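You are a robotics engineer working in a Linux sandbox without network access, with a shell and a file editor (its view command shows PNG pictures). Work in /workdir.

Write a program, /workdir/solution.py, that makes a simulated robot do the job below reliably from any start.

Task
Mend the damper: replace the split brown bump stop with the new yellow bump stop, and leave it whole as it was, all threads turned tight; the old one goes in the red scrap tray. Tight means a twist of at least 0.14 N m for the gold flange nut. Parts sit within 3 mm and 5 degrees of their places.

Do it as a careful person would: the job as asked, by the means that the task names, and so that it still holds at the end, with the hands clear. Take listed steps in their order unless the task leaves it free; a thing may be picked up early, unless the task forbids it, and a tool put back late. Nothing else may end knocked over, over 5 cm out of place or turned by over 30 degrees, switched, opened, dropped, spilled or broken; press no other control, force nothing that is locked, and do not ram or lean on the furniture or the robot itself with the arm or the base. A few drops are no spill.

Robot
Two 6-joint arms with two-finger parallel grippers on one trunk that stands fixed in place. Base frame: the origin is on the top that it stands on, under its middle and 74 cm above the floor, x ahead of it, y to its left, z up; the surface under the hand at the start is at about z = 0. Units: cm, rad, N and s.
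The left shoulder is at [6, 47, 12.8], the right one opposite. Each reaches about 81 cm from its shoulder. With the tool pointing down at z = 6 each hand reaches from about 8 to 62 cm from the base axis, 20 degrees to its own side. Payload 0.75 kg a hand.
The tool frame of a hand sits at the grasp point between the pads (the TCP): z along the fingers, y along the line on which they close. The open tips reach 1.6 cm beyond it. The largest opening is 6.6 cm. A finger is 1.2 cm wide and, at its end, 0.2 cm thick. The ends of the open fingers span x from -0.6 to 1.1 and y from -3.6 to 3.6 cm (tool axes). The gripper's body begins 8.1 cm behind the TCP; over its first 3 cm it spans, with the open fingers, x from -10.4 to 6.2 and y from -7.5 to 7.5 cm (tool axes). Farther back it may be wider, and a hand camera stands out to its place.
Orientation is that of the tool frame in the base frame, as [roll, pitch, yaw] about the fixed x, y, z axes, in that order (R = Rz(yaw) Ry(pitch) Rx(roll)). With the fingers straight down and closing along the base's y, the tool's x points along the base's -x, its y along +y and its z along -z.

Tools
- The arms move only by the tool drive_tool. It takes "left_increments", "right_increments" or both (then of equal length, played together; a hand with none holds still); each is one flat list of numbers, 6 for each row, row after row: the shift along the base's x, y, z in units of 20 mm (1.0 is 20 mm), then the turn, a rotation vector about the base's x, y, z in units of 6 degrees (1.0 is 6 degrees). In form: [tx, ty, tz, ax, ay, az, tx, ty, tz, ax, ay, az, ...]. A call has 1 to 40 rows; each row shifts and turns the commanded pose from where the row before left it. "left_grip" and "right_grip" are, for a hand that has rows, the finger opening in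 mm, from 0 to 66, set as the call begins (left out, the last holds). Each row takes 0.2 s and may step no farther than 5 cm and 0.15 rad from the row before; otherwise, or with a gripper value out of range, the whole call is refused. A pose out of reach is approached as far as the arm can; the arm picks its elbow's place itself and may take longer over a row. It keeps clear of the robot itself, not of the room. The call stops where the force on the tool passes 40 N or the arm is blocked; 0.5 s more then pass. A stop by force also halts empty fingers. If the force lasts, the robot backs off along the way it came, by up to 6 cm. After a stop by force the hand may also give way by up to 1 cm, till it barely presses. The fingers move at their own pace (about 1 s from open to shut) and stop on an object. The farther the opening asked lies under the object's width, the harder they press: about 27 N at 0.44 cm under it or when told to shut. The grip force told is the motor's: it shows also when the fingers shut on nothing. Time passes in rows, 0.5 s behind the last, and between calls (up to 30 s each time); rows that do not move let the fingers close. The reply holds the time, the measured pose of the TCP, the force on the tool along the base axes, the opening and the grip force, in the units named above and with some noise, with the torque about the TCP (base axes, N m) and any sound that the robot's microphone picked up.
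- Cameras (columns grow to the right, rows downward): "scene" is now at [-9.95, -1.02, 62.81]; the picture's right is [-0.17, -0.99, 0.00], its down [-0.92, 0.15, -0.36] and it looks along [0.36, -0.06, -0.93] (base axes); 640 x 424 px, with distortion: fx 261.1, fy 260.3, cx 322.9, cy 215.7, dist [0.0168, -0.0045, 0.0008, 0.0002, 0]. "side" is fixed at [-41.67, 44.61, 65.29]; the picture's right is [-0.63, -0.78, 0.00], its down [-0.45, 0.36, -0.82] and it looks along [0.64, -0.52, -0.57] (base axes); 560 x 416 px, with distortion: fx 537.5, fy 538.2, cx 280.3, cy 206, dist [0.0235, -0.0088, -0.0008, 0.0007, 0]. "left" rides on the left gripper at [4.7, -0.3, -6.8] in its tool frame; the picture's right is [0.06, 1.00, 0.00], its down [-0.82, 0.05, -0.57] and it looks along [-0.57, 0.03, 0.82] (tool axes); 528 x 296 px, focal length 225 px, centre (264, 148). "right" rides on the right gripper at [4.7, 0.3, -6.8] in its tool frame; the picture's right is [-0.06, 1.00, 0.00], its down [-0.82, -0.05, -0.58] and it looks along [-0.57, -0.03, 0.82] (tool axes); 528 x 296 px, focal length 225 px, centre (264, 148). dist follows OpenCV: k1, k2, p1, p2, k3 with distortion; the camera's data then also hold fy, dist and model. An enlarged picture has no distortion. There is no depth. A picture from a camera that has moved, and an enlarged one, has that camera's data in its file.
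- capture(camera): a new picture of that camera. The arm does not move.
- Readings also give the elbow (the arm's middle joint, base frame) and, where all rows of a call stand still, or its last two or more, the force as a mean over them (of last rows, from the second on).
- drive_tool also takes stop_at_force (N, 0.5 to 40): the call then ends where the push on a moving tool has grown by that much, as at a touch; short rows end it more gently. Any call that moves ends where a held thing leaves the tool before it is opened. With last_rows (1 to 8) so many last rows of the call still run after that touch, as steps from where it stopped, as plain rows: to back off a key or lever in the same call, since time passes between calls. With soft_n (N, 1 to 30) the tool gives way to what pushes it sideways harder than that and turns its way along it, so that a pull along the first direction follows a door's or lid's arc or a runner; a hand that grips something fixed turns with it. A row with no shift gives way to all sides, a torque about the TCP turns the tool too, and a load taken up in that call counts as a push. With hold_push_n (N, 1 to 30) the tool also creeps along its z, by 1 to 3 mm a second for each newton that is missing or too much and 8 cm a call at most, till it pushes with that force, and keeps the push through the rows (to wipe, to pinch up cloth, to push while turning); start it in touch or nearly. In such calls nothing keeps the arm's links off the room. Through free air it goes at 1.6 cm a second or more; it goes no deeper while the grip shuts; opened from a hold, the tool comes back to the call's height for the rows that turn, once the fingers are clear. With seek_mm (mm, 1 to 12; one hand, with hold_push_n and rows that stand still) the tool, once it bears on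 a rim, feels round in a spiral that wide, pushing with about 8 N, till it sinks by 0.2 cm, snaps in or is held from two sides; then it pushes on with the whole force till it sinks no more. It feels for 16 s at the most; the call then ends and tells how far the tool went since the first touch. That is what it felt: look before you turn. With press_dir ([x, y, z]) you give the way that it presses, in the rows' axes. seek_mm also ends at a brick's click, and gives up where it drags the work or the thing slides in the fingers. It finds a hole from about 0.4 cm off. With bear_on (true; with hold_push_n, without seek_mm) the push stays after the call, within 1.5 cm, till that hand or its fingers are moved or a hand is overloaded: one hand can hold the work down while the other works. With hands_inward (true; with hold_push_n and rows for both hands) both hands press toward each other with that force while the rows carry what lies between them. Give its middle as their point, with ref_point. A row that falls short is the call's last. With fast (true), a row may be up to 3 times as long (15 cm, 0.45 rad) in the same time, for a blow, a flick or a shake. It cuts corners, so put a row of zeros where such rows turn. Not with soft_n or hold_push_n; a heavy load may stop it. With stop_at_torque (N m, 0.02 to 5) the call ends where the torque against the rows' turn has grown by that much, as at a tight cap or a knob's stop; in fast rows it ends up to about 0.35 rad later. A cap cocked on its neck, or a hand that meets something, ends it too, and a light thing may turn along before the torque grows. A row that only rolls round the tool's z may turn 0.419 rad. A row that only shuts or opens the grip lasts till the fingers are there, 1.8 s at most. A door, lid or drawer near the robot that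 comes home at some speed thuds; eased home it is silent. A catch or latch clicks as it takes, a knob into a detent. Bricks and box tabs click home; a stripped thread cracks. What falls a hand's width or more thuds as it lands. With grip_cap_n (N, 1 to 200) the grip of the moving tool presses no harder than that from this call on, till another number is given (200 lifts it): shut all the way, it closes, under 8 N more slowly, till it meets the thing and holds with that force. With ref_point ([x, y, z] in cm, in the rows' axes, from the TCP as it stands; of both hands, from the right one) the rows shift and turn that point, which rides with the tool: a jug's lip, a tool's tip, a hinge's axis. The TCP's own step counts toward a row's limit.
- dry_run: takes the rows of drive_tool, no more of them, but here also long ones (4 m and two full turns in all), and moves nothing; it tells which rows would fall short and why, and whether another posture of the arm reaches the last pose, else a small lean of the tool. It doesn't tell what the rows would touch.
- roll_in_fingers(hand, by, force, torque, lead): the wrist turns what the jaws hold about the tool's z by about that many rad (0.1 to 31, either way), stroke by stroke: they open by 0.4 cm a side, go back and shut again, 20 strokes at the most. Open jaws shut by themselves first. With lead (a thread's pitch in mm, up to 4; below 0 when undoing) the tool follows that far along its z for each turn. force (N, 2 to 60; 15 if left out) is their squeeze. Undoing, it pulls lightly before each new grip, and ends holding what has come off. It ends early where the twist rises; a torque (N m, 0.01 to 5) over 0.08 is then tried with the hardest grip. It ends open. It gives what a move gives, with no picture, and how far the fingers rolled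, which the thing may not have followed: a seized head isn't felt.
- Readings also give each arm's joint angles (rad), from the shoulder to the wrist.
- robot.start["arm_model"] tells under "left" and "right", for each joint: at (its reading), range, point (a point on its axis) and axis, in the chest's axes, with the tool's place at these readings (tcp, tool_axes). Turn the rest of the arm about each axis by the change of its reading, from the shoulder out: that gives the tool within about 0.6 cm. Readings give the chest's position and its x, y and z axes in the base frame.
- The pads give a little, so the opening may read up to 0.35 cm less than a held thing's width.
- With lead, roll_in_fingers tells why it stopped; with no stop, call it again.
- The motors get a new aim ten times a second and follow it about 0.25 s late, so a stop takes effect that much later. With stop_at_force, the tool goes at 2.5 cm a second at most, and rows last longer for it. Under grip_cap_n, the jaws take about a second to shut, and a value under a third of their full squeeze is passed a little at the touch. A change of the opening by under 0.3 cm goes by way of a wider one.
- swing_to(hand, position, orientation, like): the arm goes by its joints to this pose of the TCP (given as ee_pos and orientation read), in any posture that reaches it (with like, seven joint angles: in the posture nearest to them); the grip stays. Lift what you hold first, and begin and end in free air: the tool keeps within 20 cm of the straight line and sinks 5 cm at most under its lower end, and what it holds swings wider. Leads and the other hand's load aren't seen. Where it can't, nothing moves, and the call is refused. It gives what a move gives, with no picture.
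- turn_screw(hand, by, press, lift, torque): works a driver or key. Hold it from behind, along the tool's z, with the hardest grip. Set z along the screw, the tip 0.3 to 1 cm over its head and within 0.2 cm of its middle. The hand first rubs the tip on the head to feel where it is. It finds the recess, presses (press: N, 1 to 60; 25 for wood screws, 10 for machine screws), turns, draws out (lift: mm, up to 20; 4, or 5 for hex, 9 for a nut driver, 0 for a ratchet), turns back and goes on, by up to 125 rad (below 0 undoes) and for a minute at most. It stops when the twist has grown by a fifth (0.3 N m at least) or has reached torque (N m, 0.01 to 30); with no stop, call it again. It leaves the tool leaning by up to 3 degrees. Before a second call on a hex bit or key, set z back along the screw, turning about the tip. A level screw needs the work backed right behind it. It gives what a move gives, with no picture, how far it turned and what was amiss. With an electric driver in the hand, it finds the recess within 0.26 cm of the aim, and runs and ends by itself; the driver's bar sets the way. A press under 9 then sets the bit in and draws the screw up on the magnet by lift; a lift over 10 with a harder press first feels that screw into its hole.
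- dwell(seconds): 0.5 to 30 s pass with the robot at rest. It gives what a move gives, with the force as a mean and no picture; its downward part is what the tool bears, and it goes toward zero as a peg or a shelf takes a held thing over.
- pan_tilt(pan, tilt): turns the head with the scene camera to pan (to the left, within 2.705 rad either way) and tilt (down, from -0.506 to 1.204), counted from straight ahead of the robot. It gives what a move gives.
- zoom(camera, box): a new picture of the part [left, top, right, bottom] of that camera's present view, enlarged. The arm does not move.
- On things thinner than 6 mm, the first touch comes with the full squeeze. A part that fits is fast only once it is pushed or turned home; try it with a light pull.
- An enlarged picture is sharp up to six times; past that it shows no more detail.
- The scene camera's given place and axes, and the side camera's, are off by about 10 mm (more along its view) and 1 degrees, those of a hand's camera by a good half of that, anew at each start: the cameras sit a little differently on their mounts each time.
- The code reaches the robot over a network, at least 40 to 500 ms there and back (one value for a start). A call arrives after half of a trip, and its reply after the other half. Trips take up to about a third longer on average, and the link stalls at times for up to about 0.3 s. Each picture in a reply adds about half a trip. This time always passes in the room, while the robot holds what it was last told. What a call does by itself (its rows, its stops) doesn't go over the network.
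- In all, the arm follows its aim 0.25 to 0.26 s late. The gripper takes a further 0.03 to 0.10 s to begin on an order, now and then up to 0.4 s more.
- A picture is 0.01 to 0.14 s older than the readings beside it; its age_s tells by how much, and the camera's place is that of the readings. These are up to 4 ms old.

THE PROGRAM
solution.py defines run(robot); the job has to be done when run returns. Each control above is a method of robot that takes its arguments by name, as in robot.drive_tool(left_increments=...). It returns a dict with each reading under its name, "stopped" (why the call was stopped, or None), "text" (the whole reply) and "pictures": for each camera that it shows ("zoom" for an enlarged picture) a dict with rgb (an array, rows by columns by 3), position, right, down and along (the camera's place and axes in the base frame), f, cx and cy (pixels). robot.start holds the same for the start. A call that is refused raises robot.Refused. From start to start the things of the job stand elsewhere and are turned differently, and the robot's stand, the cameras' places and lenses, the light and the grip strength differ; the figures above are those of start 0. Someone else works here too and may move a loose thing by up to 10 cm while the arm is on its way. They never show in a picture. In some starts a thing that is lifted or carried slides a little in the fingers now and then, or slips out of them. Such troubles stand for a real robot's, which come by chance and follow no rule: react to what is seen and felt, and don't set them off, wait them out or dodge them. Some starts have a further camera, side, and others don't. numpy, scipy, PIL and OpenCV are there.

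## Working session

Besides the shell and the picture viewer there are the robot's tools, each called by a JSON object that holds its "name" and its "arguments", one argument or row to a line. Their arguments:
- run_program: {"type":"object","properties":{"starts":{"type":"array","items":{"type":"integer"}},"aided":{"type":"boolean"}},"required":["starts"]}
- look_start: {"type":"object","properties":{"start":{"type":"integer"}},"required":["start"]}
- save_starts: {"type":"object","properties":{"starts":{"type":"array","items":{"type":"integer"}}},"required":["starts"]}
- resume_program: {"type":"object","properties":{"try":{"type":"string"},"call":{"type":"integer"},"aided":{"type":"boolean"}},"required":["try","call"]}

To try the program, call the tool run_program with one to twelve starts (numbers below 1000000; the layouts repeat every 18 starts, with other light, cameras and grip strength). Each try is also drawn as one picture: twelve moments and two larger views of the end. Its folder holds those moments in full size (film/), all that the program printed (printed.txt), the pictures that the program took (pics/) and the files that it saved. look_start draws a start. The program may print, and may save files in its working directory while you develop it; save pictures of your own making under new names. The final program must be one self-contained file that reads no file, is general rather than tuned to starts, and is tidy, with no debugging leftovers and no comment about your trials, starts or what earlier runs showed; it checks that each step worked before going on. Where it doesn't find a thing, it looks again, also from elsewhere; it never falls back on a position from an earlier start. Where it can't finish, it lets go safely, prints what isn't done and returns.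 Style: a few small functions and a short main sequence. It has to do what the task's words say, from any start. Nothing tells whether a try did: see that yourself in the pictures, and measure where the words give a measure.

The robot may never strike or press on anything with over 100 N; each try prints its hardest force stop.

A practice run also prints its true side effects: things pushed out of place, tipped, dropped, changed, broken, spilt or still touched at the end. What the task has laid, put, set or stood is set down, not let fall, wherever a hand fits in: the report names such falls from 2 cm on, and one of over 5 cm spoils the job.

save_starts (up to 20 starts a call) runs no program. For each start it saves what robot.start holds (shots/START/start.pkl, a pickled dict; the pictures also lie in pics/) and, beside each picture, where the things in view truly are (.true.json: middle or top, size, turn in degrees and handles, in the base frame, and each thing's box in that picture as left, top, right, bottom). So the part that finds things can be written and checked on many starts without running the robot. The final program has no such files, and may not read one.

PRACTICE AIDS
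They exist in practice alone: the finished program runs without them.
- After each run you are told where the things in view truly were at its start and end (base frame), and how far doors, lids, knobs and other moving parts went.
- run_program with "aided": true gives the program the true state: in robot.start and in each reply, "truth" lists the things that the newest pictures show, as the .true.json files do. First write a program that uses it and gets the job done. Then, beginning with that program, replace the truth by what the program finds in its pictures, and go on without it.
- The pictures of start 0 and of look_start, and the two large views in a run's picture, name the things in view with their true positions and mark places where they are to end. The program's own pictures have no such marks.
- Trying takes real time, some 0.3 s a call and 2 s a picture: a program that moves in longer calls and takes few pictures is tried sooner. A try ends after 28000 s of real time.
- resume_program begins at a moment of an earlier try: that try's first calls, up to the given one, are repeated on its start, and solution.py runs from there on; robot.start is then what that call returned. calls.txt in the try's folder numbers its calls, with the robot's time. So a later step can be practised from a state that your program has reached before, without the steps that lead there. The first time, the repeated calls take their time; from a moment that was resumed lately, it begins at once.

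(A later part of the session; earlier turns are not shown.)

```bash
cd /workdir && ls src dev runs && wc -l src/* dev/*.py
```

```text
dev:
Es.pkl
ba.py
build.sh
dbg.py
dv.py
e1.py
e2.py
e3.py
e4.py
e5.py
e6.py
he.pkl
he.py
he2.py
he3.py
kin.py
lib0.py
sheet.py
sol.py
t1.py

runs:
002_start1
003_start0
004_start0
005_start0
006_start0
006_start1
006_start12
006_start15
006_start5
006_start9
007_start0
008_start0
009_start0
009_start9

src:
a_geometry.py
b_shapes.py
c_vision.py
d_hand.py
   51 src/a_geometry.py
   67 src/b_shapes.py
  113 src/c_vision.py
   78 src/d_hand.py
   81 dev/ba.py
   24 dev/dbg.py
   13 dev/dv.py
   15 dev/e1.py
   26 dev/e2.py
   21 dev/e3.py
   18 dev/e4.py
   20 dev/e5.py
   49 dev/e6.py
   29 dev/he.py
   40 dev/he2.py
   31 dev/he3.py
   19 dev/kin.py
   41 dev/lib0.py
   16 dev/sheet.py
  382 dev/sol.py
    9 dev/t1.py
 1143 total
```

```bash
cd /workdir && cat src/a_geometry.py src/b_shapes.py src/c_vision.py src/d_hand.py
```

```text
"""Replace the bump stop of a damper: take it apart, scrap the old stop, build it up again."""
import cv2
import numpy as np
from scipy.optimize import least_squares
from scipy.spatial.transform import Rotation

# Lengths are in cm. Poses are 4x4 matrices; a part's origin is the middle of its underside.
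UP = np.array([0.0, 0.0, 1.0])
inv, norm = np.linalg.inv, np.linalg.norm


def pose(at=(0, 0, 0), turn=(0, 0, 0)):
    out = np.eye(4)
    out[:3, :3], out[:3, 3] = Rotation.from_rotvec(turn).as_matrix(), at
    return out


def spin(degrees):
    return pose(turn=UP * np.radians(degrees))


def rise(height):
    return pose(UP * height)


def carry(frame, points):
    return np.asarray(points) @ frame[:3, :3].T + frame[:3, 3]


def gap(start, goal):
    """Shift and rotation vector, in base axes, that lead from one pose to another."""
    return np.r_[goal[:3, 3] - start[:3, 3], Rotation.from_matrix(goal[:3, :3] @ start[:3, :3].T).as_rotvec()]


def nudged(frame, step):
    out = pose(turn=step[3:]) @ frame if len(step) > 3 else frame.copy()
    out[:3, 3] = frame[:3, 3] + step[:3]
    return out


def heading(frame):
    return np.degrees(np.arctan2(frame[1, 0], frame[0, 0]))


def slant(frame, up=UP):
    return np.degrees(np.arccos(np.clip(frame[:3, 2] @ up, -1, 1)))


def wrap(degrees, period):
    return (degrees + period / 2) % period - period / 2


# ---------------------------------------------------------------- shapes
# A shape is a function of the eye's place. It gives convex layers, the nearest first, each as
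# (edge lines, body points); a layer's body hides the edges of the layers after it.

def ring(radius, z, middle=(0, 0), start=0, end=360, count=36):
    a = np.radians(np.linspace(start, end, count + 1))
    return np.c_[middle[0] + radius * np.cos(a), middle[1] + radius * np.sin(a), np.full(len(a), z)]


def line(a, b, count=10):
    return np.linspace(a, b, count + 1)


def polygon(corners, count):
    return [line(a, b, count) for a, b in zip(corners, corners[1:])]


def flanks(radius, low, high, eye):
    side = np.cross(UP, eye) / norm(eye[:2]) * radius
    return [line(s * side + low * UP, s * side + high * UP, 8) for s in (1, -1)]


def nut_shape(eye):
    corners = ring(0.98, 1.04, count=6)
    return [(polygon(corners, 6) + [ring(0.4, 1.1, count=24)], np.r_[corners, corners - 0.84 * UP]),
            ([ring(1.1, 0.2)], ring(1.1, 0.2))]


def mount_shape(eye):
    angle = np.degrees(np.arcsin(1.5 / 4.5))
    ends = [ring(1.09, 0.8, (0, y), a + angle, a + 180 - angle, 14) for y, a in ((4.5, 0), (-4.5, 180))]
    waist = ring(2.59, 0.8, start=-angle, end=angle, count=1)
    sides = [line(waist[1] * [sx, sy, 1], ends[0][0] * [sx, sy, 1]) for sx in (1, -1) for sy in (1, -1)]
    holes = [ring(0.455, 0.8, (0, y), count=18) for y in (4.5, -4.5)]
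    flange = np.vstack(ends + sides)
    return [([ring(1.79, 2.2, count=60), ring(2.39, 2.2, count=48)], np.r_[ring(2.4, 2.2), ring(2.4, 0.8)]),
            (ends + sides + holes, np.r_[flange, flange - 0.8 * UP])]


def stop_shape(eye):
    towards = np.degrees(np.arctan2(eye[1], eye[0]))
    edges = [ring(0.76, 5.5), ring(2.3, 5.33, start=towards + 90, end=towards + 270, count=30),
             ring(2.15, 5.5, start=towards - 80, end=towards + 80, count=20)]
    return [(edges + flanks(2.3, 3.7, 5.3, eye), np.r_[ring(2.3, 5.4), ring(2.3, 3.6), ring(1.7, 0.3)])]


def foot_shape(eye):
    corners = [(3.4 * x, 4.6 * y, 0.8) for x, y in ((1, 1), (1, -1), (-1, -1), (-1, 1), (1, 1))]
    return [([], np.r_[ring(2.1, 1.8), ring(2.1, 0.8)]), (polygon(corners, 24), corners)]


def finger_shape(opening):
    layers = []
    for side in (1, -1):
        near, far, back = (np.array([x, side * (opening / 2 + y), 1.6]) for x, y in ((0.77, 0), (-0.2, 0), (0.77, 0.22)))
        inner, outer = np.array([-0.37, 0.102 * side, -1]), np.array([0.181, 0.475 * side, -1])
        layers.append(([line(near, far, 10), line(far, far + 3 * inner, 20), line(back, back + 2.5 * outer, 16)],
                       np.array([near, far, back, far + 4 * inner, back + 4 * outer])))
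    return lambda eye: layers


def stack(*parts):
    """One shape of several (shape, pose) pairs, the topmost first."""
    return lambda eye: [([carry(at, edge) for edge in edges], carry(at, body))
                        for shape, at in parts for edges, body in shape(carry(inv(at), eye))]


# ---------------------------------------------------------------- seeing

class View:
    """A picture and its camera; `screens` are bodies (base frame) that stand before everything else."""

    def __init__(self, picture, correction=np.eye(4), screens=()):
        self.rgb, self.screens = picture["rgb"], list(screens)
        camera = pose(picture["position"])
        camera[:3, :3] = Rotation.from_matrix(np.c_[picture["right"], picture["down"], picture["along"]]).as_matrix()
        self.camera = camera @ correction
        self.eye = self.camera[:3, 3]
        self.focal = np.array([picture["f"], picture.get("fy", picture["f"])])
        self.middle = np.array([picture["cx"], picture["cy"]]) - 0.5
        self.size = np.array(self.rgb.shape[1::-1])
        self.tone = np.sqrt(self.rgb.astype(np.float32) / max(np.percentile(self.rgb, 90), 1.0)).astype(np.float32)

    def pixel(self, points):
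        local = carry(inv(self.camera), points)
        return local[..., :2] / np.maximum(local[..., 2:], 0.1) * self.focal + self.middle

    def ray(self, pixel):
        return self.camera[:3, :3] @ np.r_[(np.asarray(pixel) - self.middle) / self.focal, 1]

    def on_level(self, pixel, z):
        ray = self.ray(pixel)
        return self.eye + ray * (z - self.eye[2]) / ray[2]

    def covers(self, body):
        mask = np.zeros(self.size[::-1], np.uint8)
        cv2.fillConvexPoly(mask, cv2.convexHull(np.round(self.pixel(body)).astype(np.int32)), 1)
        return cv2.dilate(mask, np.ones((5, 5)))

    def edges(self, shape, at):
        """The shape's edge points that are in sight, with their pixels and normals in the picture."""
        hidden = sum((self.covers(body) for body in self.screens), np.zeros(self.size[::-1], np.uint8))
        points, ways = [np.zeros((0, 3))], [np.zeros((0, 2))]
        for lines, body in shape(carry(inv(at), self.eye)):
            for edge in lines:
                ends = self.pixel(carry(at, edge))
                uv = np.round((ends[1:] + ends[:-1]) / 2).astype(int)
                seen = np.all((uv > 2) & (uv < self.size - 3), axis=1)
                seen[seen] = hidden[uv[seen, 1], uv[seen, 0]] == 0
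                points.append(((edge[1:] + edge[:-1]) / 2)[seen])
                ways.append(np.diff(ends, axis=0)[seen])
            hidden |= self.covers(carry(at, body))
        points, ways = np.vstack(points), np.vstack(ways)
        return points, self.pixel(carry(at, points)), ways[:, ::-1] * [1, -1] / (norm(ways, axis=1)[:, None] + 1e-9)


def edge_maps(view):
    """For eight directions, how clearly an edge with that normal lies near each pixel (0 to 1)."""
    tone = cv2.GaussianBlur(view.tone, (0, 0), 1.3)
    gx, gy = (cv2.Sobel(tone, -1, *d) / 8 for d in ((1, 0), (0, 1)))
    across = [norm(gx * np.cos(a) + gy * np.sin(a), axis=2) for a in np.arange(8) * np.pi / 8]
    clear = [np.clip((across[k] - 1.5 * across[k - 4]) / 0.04, 0, 1).astype(np.float32) for k in range(8)]
    return np.array([cv2.blur(cv2.dilate(c, np.ones((3, 3))), (3, 3)) for c in clear])


def match(view, shape, guesses, reach):
    """Slide each guessed pose across the picture by up to `reach` cm; gives the best one."""
    maps, best = edge_maps(view), (-1, guesses[0])
    for at in guesses:
        points, uv, normals = view.edges(shape, at)
        if len(points) < 20:
            continue
        depth = carry(inv(view.camera) @ at, points)[:, 2].mean()
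        steps = np.arange(-(reach * view.focal[0] / depth // 2), reach * view.focal[0] / depth / 2 + 1).astype(int) * 2
        way = np.round(np.arctan2(normals[:, 1], normals[:, 0]) * 8 / np.pi).astype(int) % 8
        u, v = (np.clip(np.round(uv[:, k, None]).astype(int) + steps, 0, view.size[k] - 1) for k in (0, 1))
        score = maps[way[:, None, None], v[:, :, None], u[:, None, :]].mean(axis=0)
        row, column = np.unravel_index(score.argmax(), score.shape)
        if score.max() > best[0]:
            best = score.max(), nudged(at, view.camera[:3, :2] @ (steps[[column, row]] * depth / view.focal))
    return best[1]


def refine(view, shape, at, tilt, turn):
    """Draw the shape onto the picture's edges; `tilt` and `turn` (degrees) say how far it may rotate.

    Gives the pose and the share of the shape's edges that the picture bears out."""
    tone, first, support = cv2.GaussianBlur(view.tone, (0, 0), 0.9), at, 0.0
    stiffness = 2 / np.radians([tilt, tilt, turn])
    for radius in (9, 9, 6, 6, 4, 3, 3):
        points, uv, normals = view.edges(shape, at)
        if len(points) < 20:
            return at, 0.0
        offsets = np.arange(-radius - 0.75, radius + 0.8, 0.25)
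        probes = (uv[:, None] + offsets[None, :, None] * normals[:, None]).astype(np.float32)
        profile = cv2.remap(tone, probes, None, cv2.INTER_CUBIC, borderMode=cv2.BORDER_REPLICATE)
        contrast, offsets = norm(profile[:, 6:] - profile[:, :-6], axis=2), offsets[3:-3]
        peak = np.argmax(contrast * np.exp(-0.7 * (offsets / radius) ** 2), axis=1)
        found, strength = uv + offsets[peak, None] * normals, contrast[np.arange(len(peak)), peak]
        weight = np.clip(strength / 0.08, 0, 1)

        def misfit(step):
            moved = nudged(at, step)
            miss = weight * np.sum((view.pixel(carry(moved, points)) - found) * normals, axis=1)
            soft = miss / np.sqrt(1 + np.abs(miss) / (radius / 8))
            return np.r_[soft, stiffness * (first[:3, :3].T @ gap(first, moved)[3:])]

        at = nudged(at, least_squares(misfit, np.zeros(6), method="lm", max_nfev=40).x)
        support = np.mean((np.abs(offsets[peak]) <= 1.25) & (strength > 0.025))
    return at, support


def locate(view, shape, guess, reach, depth=0.0, turns=(0,), tilt=1.0, turn=10.0):
    """Pose and support of a shape that is within `reach` across and `depth` along the line of sight."""
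    sight = guess[:3, 3] - view.eye
    depths = np.arange(-(depth // (0.04 * norm(sight))), depth / (0.04 * norm(sight)) + 0.01) * 0.04
    guesses = [nudged(guess, sight * d) @ spin(a) for d in depths for a in turns]
    return refine(view, shape, match(view, shape, guesses, reach), tilt, turn)


# ---------------------------------------------------------------- the hands

DOWN = pose(turn=(0, np.pi, 0))     # the tool on an upright part, closing along the part's y
TIPS = 1.6                          # how far the fingertips reach beyond the TCP
WIDE = 66


class Trouble(Exception):
    """A step that did not work."""


class Hand:
    def __init__(self, robot, side):
        self.robot, self.side, self.reply = robot, side, robot.start
        self.correction = np.eye(4)
        self.plain = robot.start["pictures"][side]
        self.mounting = inv(self.tool) @ View(self.plain).camera

    def reading(self, name):
        return np.array(self.reply[f"{self.side}_{name}"])

    @property
    def tool(self):
        return pose(self.reading("ee_pos"), Rotation.from_euler("xyz", self.reading("orientation")).as_rotvec())

    @property
    def opening(self):
        return float(self.reading("opening"))

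    def drive(self, step=np.zeros(6), pace=2.0, rest=0, grip=None, **options):
        """Shift and turn the commanded pose, `pace` cm a row, then stand for `rest` rows."""
        step = np.r_[step, np.zeros(6 - len(step))]
        count = int(np.clip(np.ceil(max(norm(step[:3]) / pace, norm(step[3:]) / 0.13)), 1, 40 - rest))
        row = np.r_[step[:3] / 2, np.degrees(step[3:]) / 6] / count
        options[f"{self.side}_increments"] = row.tolist() * count + [0.0] * 6 * rest
        if grip is not None:
            options[f"{self.side}_grip"] = grip
        self.reply = self.robot.drive_tool(**options)
        return self.reply["stopped"]

    def grip(self, millimetres, **options):
        self.drive(rest=4, grip=millimetres, **options)

    def move(self, goal, within=0.6, pace=2.0, tries=8, **options):
        """Go to a pose, correcting for the sag and friction of the joints."""
        for _ in range(tries):
            miss = gap(self.tool, goal)
            if norm(miss[:3] * [1, 1, 0.6]) < within and norm(miss[3:]) < 0.008 + within / 20:
                break
            if self.drive(miss, pace, **options):
                raise Trouble(f"the {self.side} hand was stopped: {self.reply['stopped']}")
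        return norm(gap(self.tool, goal)[:3])

    def look(self, point, radius):
        """An enlarged picture of what lies within `radius` of a point."""
        view = View(self.plain)
        view.camera = self.tool @ self.mounting @ self.correction
        view = View(self.robot.zoom(camera=self.side, box=frame_for(view, point, radius))["pictures"]["zoom"],
                    self.correction)
        view.screens = [carry(self.tool, body) for _, body in finger_shape(self.opening)(None)]
        return view

    def calibrate(self):
        """Find where the camera really sits, from how the fingers appear in it."""
        view = View(self.robot.zoom(camera=self.side, box=[114, 60, 414, 228])["pictures"]["zoom"])
        fingers, support = locate(view, finger_shape(self.opening), self.tool, 2.2, 2.0, tilt=0.6, turn=0.6)
        self.correction = inv(view.camera) @ self.tool @ inv(fingers) @ view.camera
        return support > 0.8


def frame_for(view, point, radius):
    """The box of a picture that shows everything within `radius` of a point."""
    half = radius * view.focal[0] / max(carry(inv(view.camera), point)[2], 1.0) * view.size / view.size[1]
    half = np.clip(half, view.size / 12, view.size / 2)
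    middle = np.clip(view.pixel(point), half, view.size - half)
    return [int(round(b)) for b in np.r_[middle - half, middle + half]]
```

```bash
cd /workdir && cat dev/dbg.py dev/dv.py dev/e6.py dev/build.sh dev/kin.py
```

```text
import pickle
np.set_printoptions(precision=2, suppress=True, linewidth=170)
def deg(g): return np.r_[g[:3], np.degrees(g[3:])]
def truth(r, name):
    for t in r.get('truth', []):
        if t['name'] == name: return t
def show(h, tag='', text=False):
    r = h.reply; k = h.side
    print(tag, 't', r['time'], deg(gap(DOWN, h.tool)), 'F', r[k+'_wrist_force'], 'M', r[k+'_moment'], 'open', r[k+'_opening'], r[k+'_gripper_force'], 'stop', r['stopped'])
    if text: print('   TEXT', [l for l in r['text'].split('\n') if not l.startswith(('left_', 'right_', 'chest', 'head', 'time'))])
_n = [0]
def snap(view, shape, at, text=''):
    im = cv2.resize(view.rgb[:, :, ::-1], None, fx=2, fy=2, interpolation=cv2.INTER_CUBIC)
    if shape is not None:
        for u in view.edges(shape, at)[1]: cv2.circle(im, tuple((((u+.5)*2-.5)*16).astype(int)), 22, (255, 0, 255), -1, shift=4)
    cv2.putText(im, text, (6, im.shape[0]-10), 0, .8, (255, 255, 255), 2)
    _n[0] += 1; cv2.imwrite(f'fit_{_n[0]:03d}.jpg', im)
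def watch(robot, point, radius=5, cam='scene'):
    v = View(robot.start['pictures'][cam]) if cam in robot.start['pictures'] else View(robot.capture(camera=cam)['pictures'][cam])
    r = robot.zoom(camera=cam, box=frame_for(v, np.array(point, float), radius)); snap(View(r['pictures']['zoom']), None, None, cam)
    for n in ('gold flange nut', 'top mount', 'yellow bump stop', 'split brown bump stop'):
        t = truth(r, n)
        if t: print('      truth', n, t['centre'], t['yaw'], t['tilt'])
import sys; sys.path.insert(0,'/workdir/dev')
from sol import *
import pickle, json, glob, time
from sheet import sheet
np.set_printoptions(precision=3,suppress=True,linewidth=170)
def loadpic(f):
    p={k:(np.array(v) if isinstance(v,list) else v) for k,v in json.load(open(f.replace('.png','.json'))).items()}
    p['rgb']=cv2.imread(f)[:,:,::-1].copy(); return p
def draw(view,shape,at,text='',k=2):
    im=cv2.resize(view.rgb[:,:,::-1],None,fx=k,fy=k,interpolation=cv2.INTER_CUBIC)
    for u in view.edges(shape,at)[1]: cv2.circle(im,tuple((((u+.5)*k-.5)*16).astype(int)),22,(255,0,255),-1,shift=4)
    cv2.putText(im,text,(6,im.shape[0]-10),0,.8,(255,255,255),2); return im
def deg(g): return np.r_[g[:3],np.degrees(g[3:])]
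def roll(h, angle, rate=0.4, **options):
    count = int(np.ceil(abs(angle) / rate))
    row = np.r_[0, 0, 0, np.degrees(h.tool[:3, 2] * angle) / 6 / count]
    h.reply = h.robot.drive_tool(right_increments=row.tolist() * count, **options)
def wrist(h): return h.reading('joint angles')[-1]
def rel(R, at):
    m = inv(at) @ R.tool
    return np.r_[m[:3, 3], np.degrees(m[:2, 2])]
def run(robot):
    R, L = Hand(robot, 'right'), Hand(robot, 'left')
    c = np.array(truth(robot.start, 'gold flange nut')['centre']) * [1, 1, 0]
    L.move(pose([22, 30, 26]) @ DOWN, 2)
    print(R.calibrate())
    whole = stack((nut_shape, rise(.4)), (mount_shape, rise(-2)), (foot_shape, rise(-10))); top = pose(c) @ rise(10)
    R.move(top @ rise(9) @ DOWN, grip=28)
    for h, reach in ((9, 3), (5, 1)):
        R.move(top @ rise(h) @ DOWN, 0.3, pace=1)
        v = R.look(top[:3, 3] - UP * 1.5, 5.5)
        top, sup = locate(v, whole, top, reach, reach / 2, tilt=6, turn=6)
    base = top @ rise(-10); nut = rise(10.4); rest = stack((mount_shape, rise(8)), (foot_shape, np.eye(4)))
    for k in range(10):
        now = heading(inv(base @ nut) @ R.tool @ inv(DOWN))
        want = now - np.degrees(2.85 - wrist(R)); yaw = np.ceil(want / 60) * 60
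        roll(R, np.radians(now - yaw))
        for i in range(3):
            e = R.move(base @ nut @ spin(yaw) @ rise(1.95) @ DOWN, .08, pace=1, tries=10)
            v = R.look(carry(base, [0, 0, 9]), 5.5)
            n, s2 = locate(v, nut_shape, base @ nut, .4, .4, turns=(-20, -10, 0, 10, 20, 30), tilt=.3)
            v.screens.append(carry(n, ring(1.1, .2)))
            v.screens.append(carry(n, ring(1.1, 1.1)))
            base, s1 = locate(v, rest, base, .5, 0, tilt=1, turn=2)
            m = inv(base) @ n; nut = rise(m[2, 3]) @ spin(heading(m))
            print(k, 'err', round(e, 2), 'nut', m[:3, 3], round(heading(m), 1), round(s1, 2), round(s2, 2), 'tool', rel(R, base @ nut), 'q7', wrist(R), R.reply['time'])
            if norm(gap(R.tool, base @ nut @ spin(yaw) @ rise(1.95) @ DOWN)[:3]) < .15: break
        snap(v, rest, base)
        R.grip(0); show(R, ' grip'); z0 = R.tool[2, 3]
        a = -2.85 - wrist(R)
        if k == 0:
            for j in range(6): roll(R, -.02); show(R, '  loosen')
            a += .12
        roll(R, a); show(R, ' rolled'); print('     ', rel(R, base))
        nut = nut @ spin(-np.degrees(a)) @ rise(-a / 2 / np.pi * .15)
        if nut[2, 3] > 11.2:
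            for j in range(4): R.drive([0, 0, .3]); show(R, '  pull')
            if R.tool[2, 3] - z0 > .6: break
            R.drive([0, 0, -1.2])
        R.grip(28)
    R.move(base @ rise(16) @ DOWN); show(R, 'up', True); watch(robot, c + [0, 0, 12], 3, cam='side'); snap(R.look(R.tool[:3, 3] - UP*3, 3), None, None)
    pickle.dump((R.correction, base), open('state.pkl', 'wb'))
#!/bin/bash
# build.sh [extra files] : concatenates src parts (+ experiment) into solution.py
cd /workdir; cat src/[a-y]_*.py "$@" > solution.py; python3 -m py_compile solution.py && cp solution.py dev/sol.py
import numpy as np
from scipy.spatial.transform import Rotation as Rot
def fk(m,q,chest=(0,0,12.8)):
    R=np.eye(3); t=np.zeros(3); axes=[]; pts=[]
    for a,p,q0,qi in zip(m['axis'],m['point'],m['at'],q):
        a=np.array(a); p=np.array(p)
        if not a.any(): continue
        a=R@a/np.linalg.norm(a); p=R@p+t; axes.append(a); pts.append(p)
        Q=Rot.from_rotvec(a*(qi-q0)).as_matrix()
        R=Q@R; t=Q@(t-p)+p
    tcp=R@np.array(m['tcp'])+t
    J=np.array([np.r_[np.cross(a,tcp-p),a] for a,p in zip(axes,pts)]).T
    return tcp+chest, Rot.from_matrix(R@np.array(m['tool_axes']).T), J
IDX=[0,1,3,4,5,6]
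def ik(m,p,R,q):
    q=np.array(q,float)
    for _ in range(20):
        a,b,J=fk(m,q); q[IDX]+=np.linalg.solve(J,np.r_[p-a,(R*b.inv()).as_rotvec()])
    return q
```

View /workdir/start0/pics/000_scene.png

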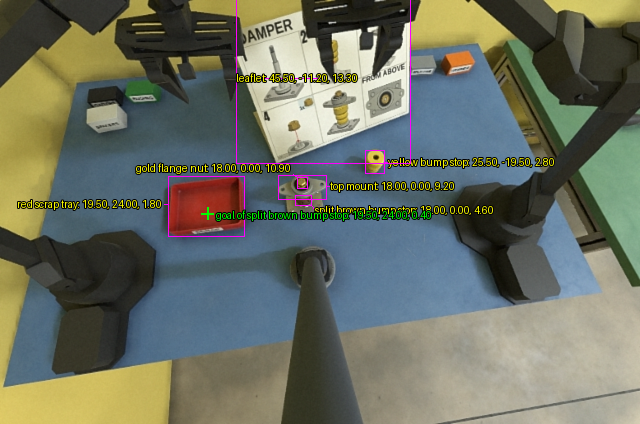

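```bash
cd /workdir && ls shots/0 shots/0/pics; cat shots/0/pics/*scene*.true.json; cat runs/009_start0/printed.txt | tail -60; cat runs/009_start0/calls.txt | tail -5; ls runs/009_start0
```

```text
shots/0:
pics
start.pkl

shots/0/pics:
000_left.json
000_left.png
000_left.true.json
000_right.json
000_right.png
000_right.true.json
000_scene.json
000_scene.png
000_scene.true.json
000_side.json
000_side.png
000_side.true.json
{"time_s": 0.0, "things": [{"name": "yellow bump stop", "centre": [25.5, -19.5, 2.8], "size": [4.6, 4.6, 5.5], "yaw": -28.0, "tilt": 0, "foot_top_z": [0.0, 5.5], "box": [365, 150, 384, 173]}, {"name": "top mount", "centre": [18.0, 0.0, 9.2], "size": [11.2, 5.2, 2.4], "yaw": -90.0, "tilt": 0, "foot_top_z": [8.0, 10.4], "box": [278, 175, 326, 199]}, {"name": "gold flange nut", "centre": [18.0, 0.0, 10.9], "size": [2.2, 2.1, 1.1], "yaw": -90.0, "tilt": 0, "foot_top_z": [10.4, 11.5], "box": [297, 177, 307, 188]}, {"name": "split brown bump stop", "centre": [18.0, 0.0, 4.6], "size": [4.6, 4.6, 5.5], "yaw": -90.0, "tilt": 0, "foot_top_z": [1.8, 7.3], "box": [295, 195, 311, 205]}, {"name": "scrap", "top": [19.5, 24.0, 0.4], "size": [16.4, 12.4], "yaw": -90.0}, {"name": "leaflet", "centre": [45.5, -11.2, 13.3], "size": [42.0, 19.3, 26.5], "yaw": -74.0, "tilt": 0, "foot_top_z": [0.0, 26.5], "box": [236, -1, 410, 163]}, {"name": "red scrap tray", "centre": [19.5, 24.0, 1.8], "size": [17.0, 13.0, 3.5], "yaw": -90.0, "tilt": 0, "foot_top_z": [0.0, 3.5], "box": [168, 176, 244, 236]}]}True
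0 err 0.08 nut [-0.02  0.1  10.58] -1.0 0.95 0.94 tool [0.02 0.12 1.8  0.69 0.33] q7 2.423 11.9
0 err 0.3 nut [-0.04  0.1  10.59] 0.2 0.94 0.98 tool [-0.22  0.14  2.09  0.19  0.2 ] q7 2.44 20.4
0 err 0.07 nut [-0.02  0.08 10.54] 0.4 0.96 0.95 tool [ 0.01 -0.04  2.06  0.34  0.19] q7 2.424 28.1
 grip t 30.5 [ 17.7    0.28  12.45   0.62   0.82 -63.23] F [0.7, 0.9, -0.6] M [0.08, -0.05, 0.02] open 1.62 27.4 stop None
  loosen t 31.3 [ 17.7    0.28  12.45   0.62   0.82 -63.12] F [1.3, 2.3, 0.4] M [0.07, 0.02, -0.04] open 1.62 26.8 stop None
  loosen t 32.1 [ 17.71   0.27  12.45   0.64   0.88 -62.14] F [0.8, 1.6, -0.1] M [0.05, -0.07, -0.13] open 1.62 27.3 stop None
  loosen t 33.0 [ 17.71   0.27  12.45   0.63   0.88 -60.71] F [0.8, 1.8, 0.6] M [0.06, -0.05, -0.15] open 1.62 27.0 stop None
  loosen t 33.8 [ 17.72   0.27  12.45   0.6    1.24 -59.62] F [0.5, 1.9, 0.5] M [0.07, -0.1, -0.11] open 1.62 26.7 stop None
  loosen t 34.6 [ 17.72   0.27  12.45   0.59   1.25 -58.59] F [1.2, 1.1, 0.4] M [0.08, 0.0, -0.1] open 1.62 26.8 stop None
  loosen t 35.4 [ 17.72   0.27  12.45   0.57   1.25 -57.1 ] F [1.2, 2.3, -0.4] M [0.03, -0.03, -0.11] open 1.62 27.1 stop None
 rolled t 38.7 [  17.68    0.3    12.58   -0.24   -0.01 -121.39] F [1.2, 3.6, 7.1] M [-0.16, 0.0, -0.07] open 1.62 26.9 stop None
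      [ 0.05  0.02 12.73  0.64 -0.77]
1 err 0.03 nut [-0.04  0.05 10.65] -60.3 0.97 0.89 tool [ 0.01 -0.01  1.94  0.23 -0.02] q7 2.506 44.8
 grip t 47.2 [ 17.66   0.31  12.39   0.33   1.1  -67.92] F [1.6, 6.2, 0.0] M [-0.16, 0.02, -0.04] open 1.62 27.3 stop None
 rolled t 50.6 [  17.72    0.41   12.69    0.72   -1.   -121.5 ] F [2.7, 7.3, 2.0] M [-0.14, -0.09, -0.02] open 1.62 27.1 stop None
      [ 0.08  0.13 12.85  1.79 -0.98]
2 err 0.05 nut [-0.06  0.09 10.82] -121.1 0.94 0.76 tool [ 0.01 -0.01  1.95  0.14 -0.12] q7 2.327 56.4
 grip t 58.6 [ 17.73   0.25  12.59   0.58   1.25 -57.78] F [3.1, 8.9, -0.3] M [-0.13, -0.03, -0.02] open 1.62 27.4 stop None
 rolled t 61.9 [  17.72    0.38   12.93    0.7    -0.69 -121.79] F [1.9, 7.3, -1.1] M [-0.09, -0.06, 0.0] open 1.62 26.9 stop None
      [ 0.07  0.13 13.09  1.53 -0.83]
3 err 0.07 nut [-0.04  0.07 10.92] -176.9 0.97 0.84 tool [ 0.01  0.01  1.91 -0.36 -0.23] q7 2.517 67.9
 grip t 70.1 [ 17.7    0.24  12.69   0.47   1.08 -68.67] F [1.9, 6.9, -0.1] M [-0.02, 0.04, 0.1] open 1.62 27.3 stop None
 rolled t 73.5 [  17.7     0.39   13.08    1.33   -0.66 -121.39] F [1.5, 8.7, 2.3] M [-0.1, -0.07, -0.03] open 1.62 27.3 stop None
      [ 0.07  0.1  13.23  2.06 -0.44]
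4 err 0.04 nut [-0.03  0.06 10.99] 121.1 0.94 0.87 tool [ 0.02  0.03  2.02 -0.51  0.24] q7 2.257 79.4
 grip t 81.9 [ 17.63   0.34  12.86   0.19   0.84 -53.66] F [1.3, 7.4, -0.3] M [-0.09, 0.01, 0.0] open 1.62 26.7 stop None
 rolled t 85.2 [  17.71    0.42   13.11    0.94   -1.12 -121.61] F [1.4, 8.3, 1.5] M [-0.11, -0.05, -0.01] open 1.62 27.2 stop None
      [ 0.07  0.15 13.26  1.83 -1.06]
5 err 0.04 nut [-0.02  0.07 11.16] 63.3 0.96 0.85 tool [-0.01 -0.05  1.96  0.28 -0.35] q7 2.55 91.2
 grip t 93.4 [ 17.66   0.23  12.92   0.75   0.89 -70.28] F [2.4, 7.0, 0.1] M [-0.04, 0.01, 0.02] open 1.62 27.3 stop None
 rolled t 96.8 [  17.69    0.35   13.2     1.21   -0.88 -121.39] F [0.6, 5.2, 3.7] M [-0.12, -0.06, 0.02] open 1.62 26.9 stop None
      [ 0.09  0.05 13.36  2.07 -0.8 ]
  pull t 97.6 [  17.69    0.35   13.21    1.21   -0.72 -121.16] F [1.2, 5.7, -5.2] M [0.04, -0.03, -0.01] open 1.62 27.1 stop None
  pull t 98.4 [  17.69    0.35   13.21    1.21   -0.72 -121.16] F [0.9, 4.6, -13.4] M [0.22, -0.04, -0.04] open 1.62 27.5 stop None
  pull t 99.3 [  17.64    0.29   13.37    0.9    -0.9  -121.21] F [0.9, 3.5, -13.1] M [0.22, -0.04, -0.01] open 1.62 26.9 stop None
  pull t 100.1 [  17.29    0.32   13.92    0.59   -0.75 -120.87] F [-1.0, 0.6, -1.4] M [0.1, -0.17, 0.01] open 0.81 0.0 stop None
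Traceback (most recent call last):
  File "solution.py", line 381, in run
    R.move(base @ rise(16) @ DOWN); show(R, 'up', True); watch(robot, c + [0, 0, 12], 3, cam='side'); snap(R.look(R.tool[:3, 3] - UP*3, 3), None, None)
    ~~~~~~^^^^^^^^^^^^^^^^^^^^^^^^
  File "solution.py", line 283, in move
    raise Trouble(f"the {self.side} hand was stopped: {self.reply['stopped']}")
<run_path>.Trouble: the right hand was stopped: stopped in row 1 (right hand): the held thing left the tool; the commanded pose is now the measured one
71 97.6 s drive_tool
72 98.4 s drive_tool
73 99.3 s drive_tool
74 100.1 s drive_tool
75 100.9 s drive_tool
calls.txt
film
film.png
fit_001.jpg
fit_002.jpg
fit_003.jpg
fit_004.jpg
fit_005.jpg
fit_006.jpg
pics
printed.txt
solution.py
```

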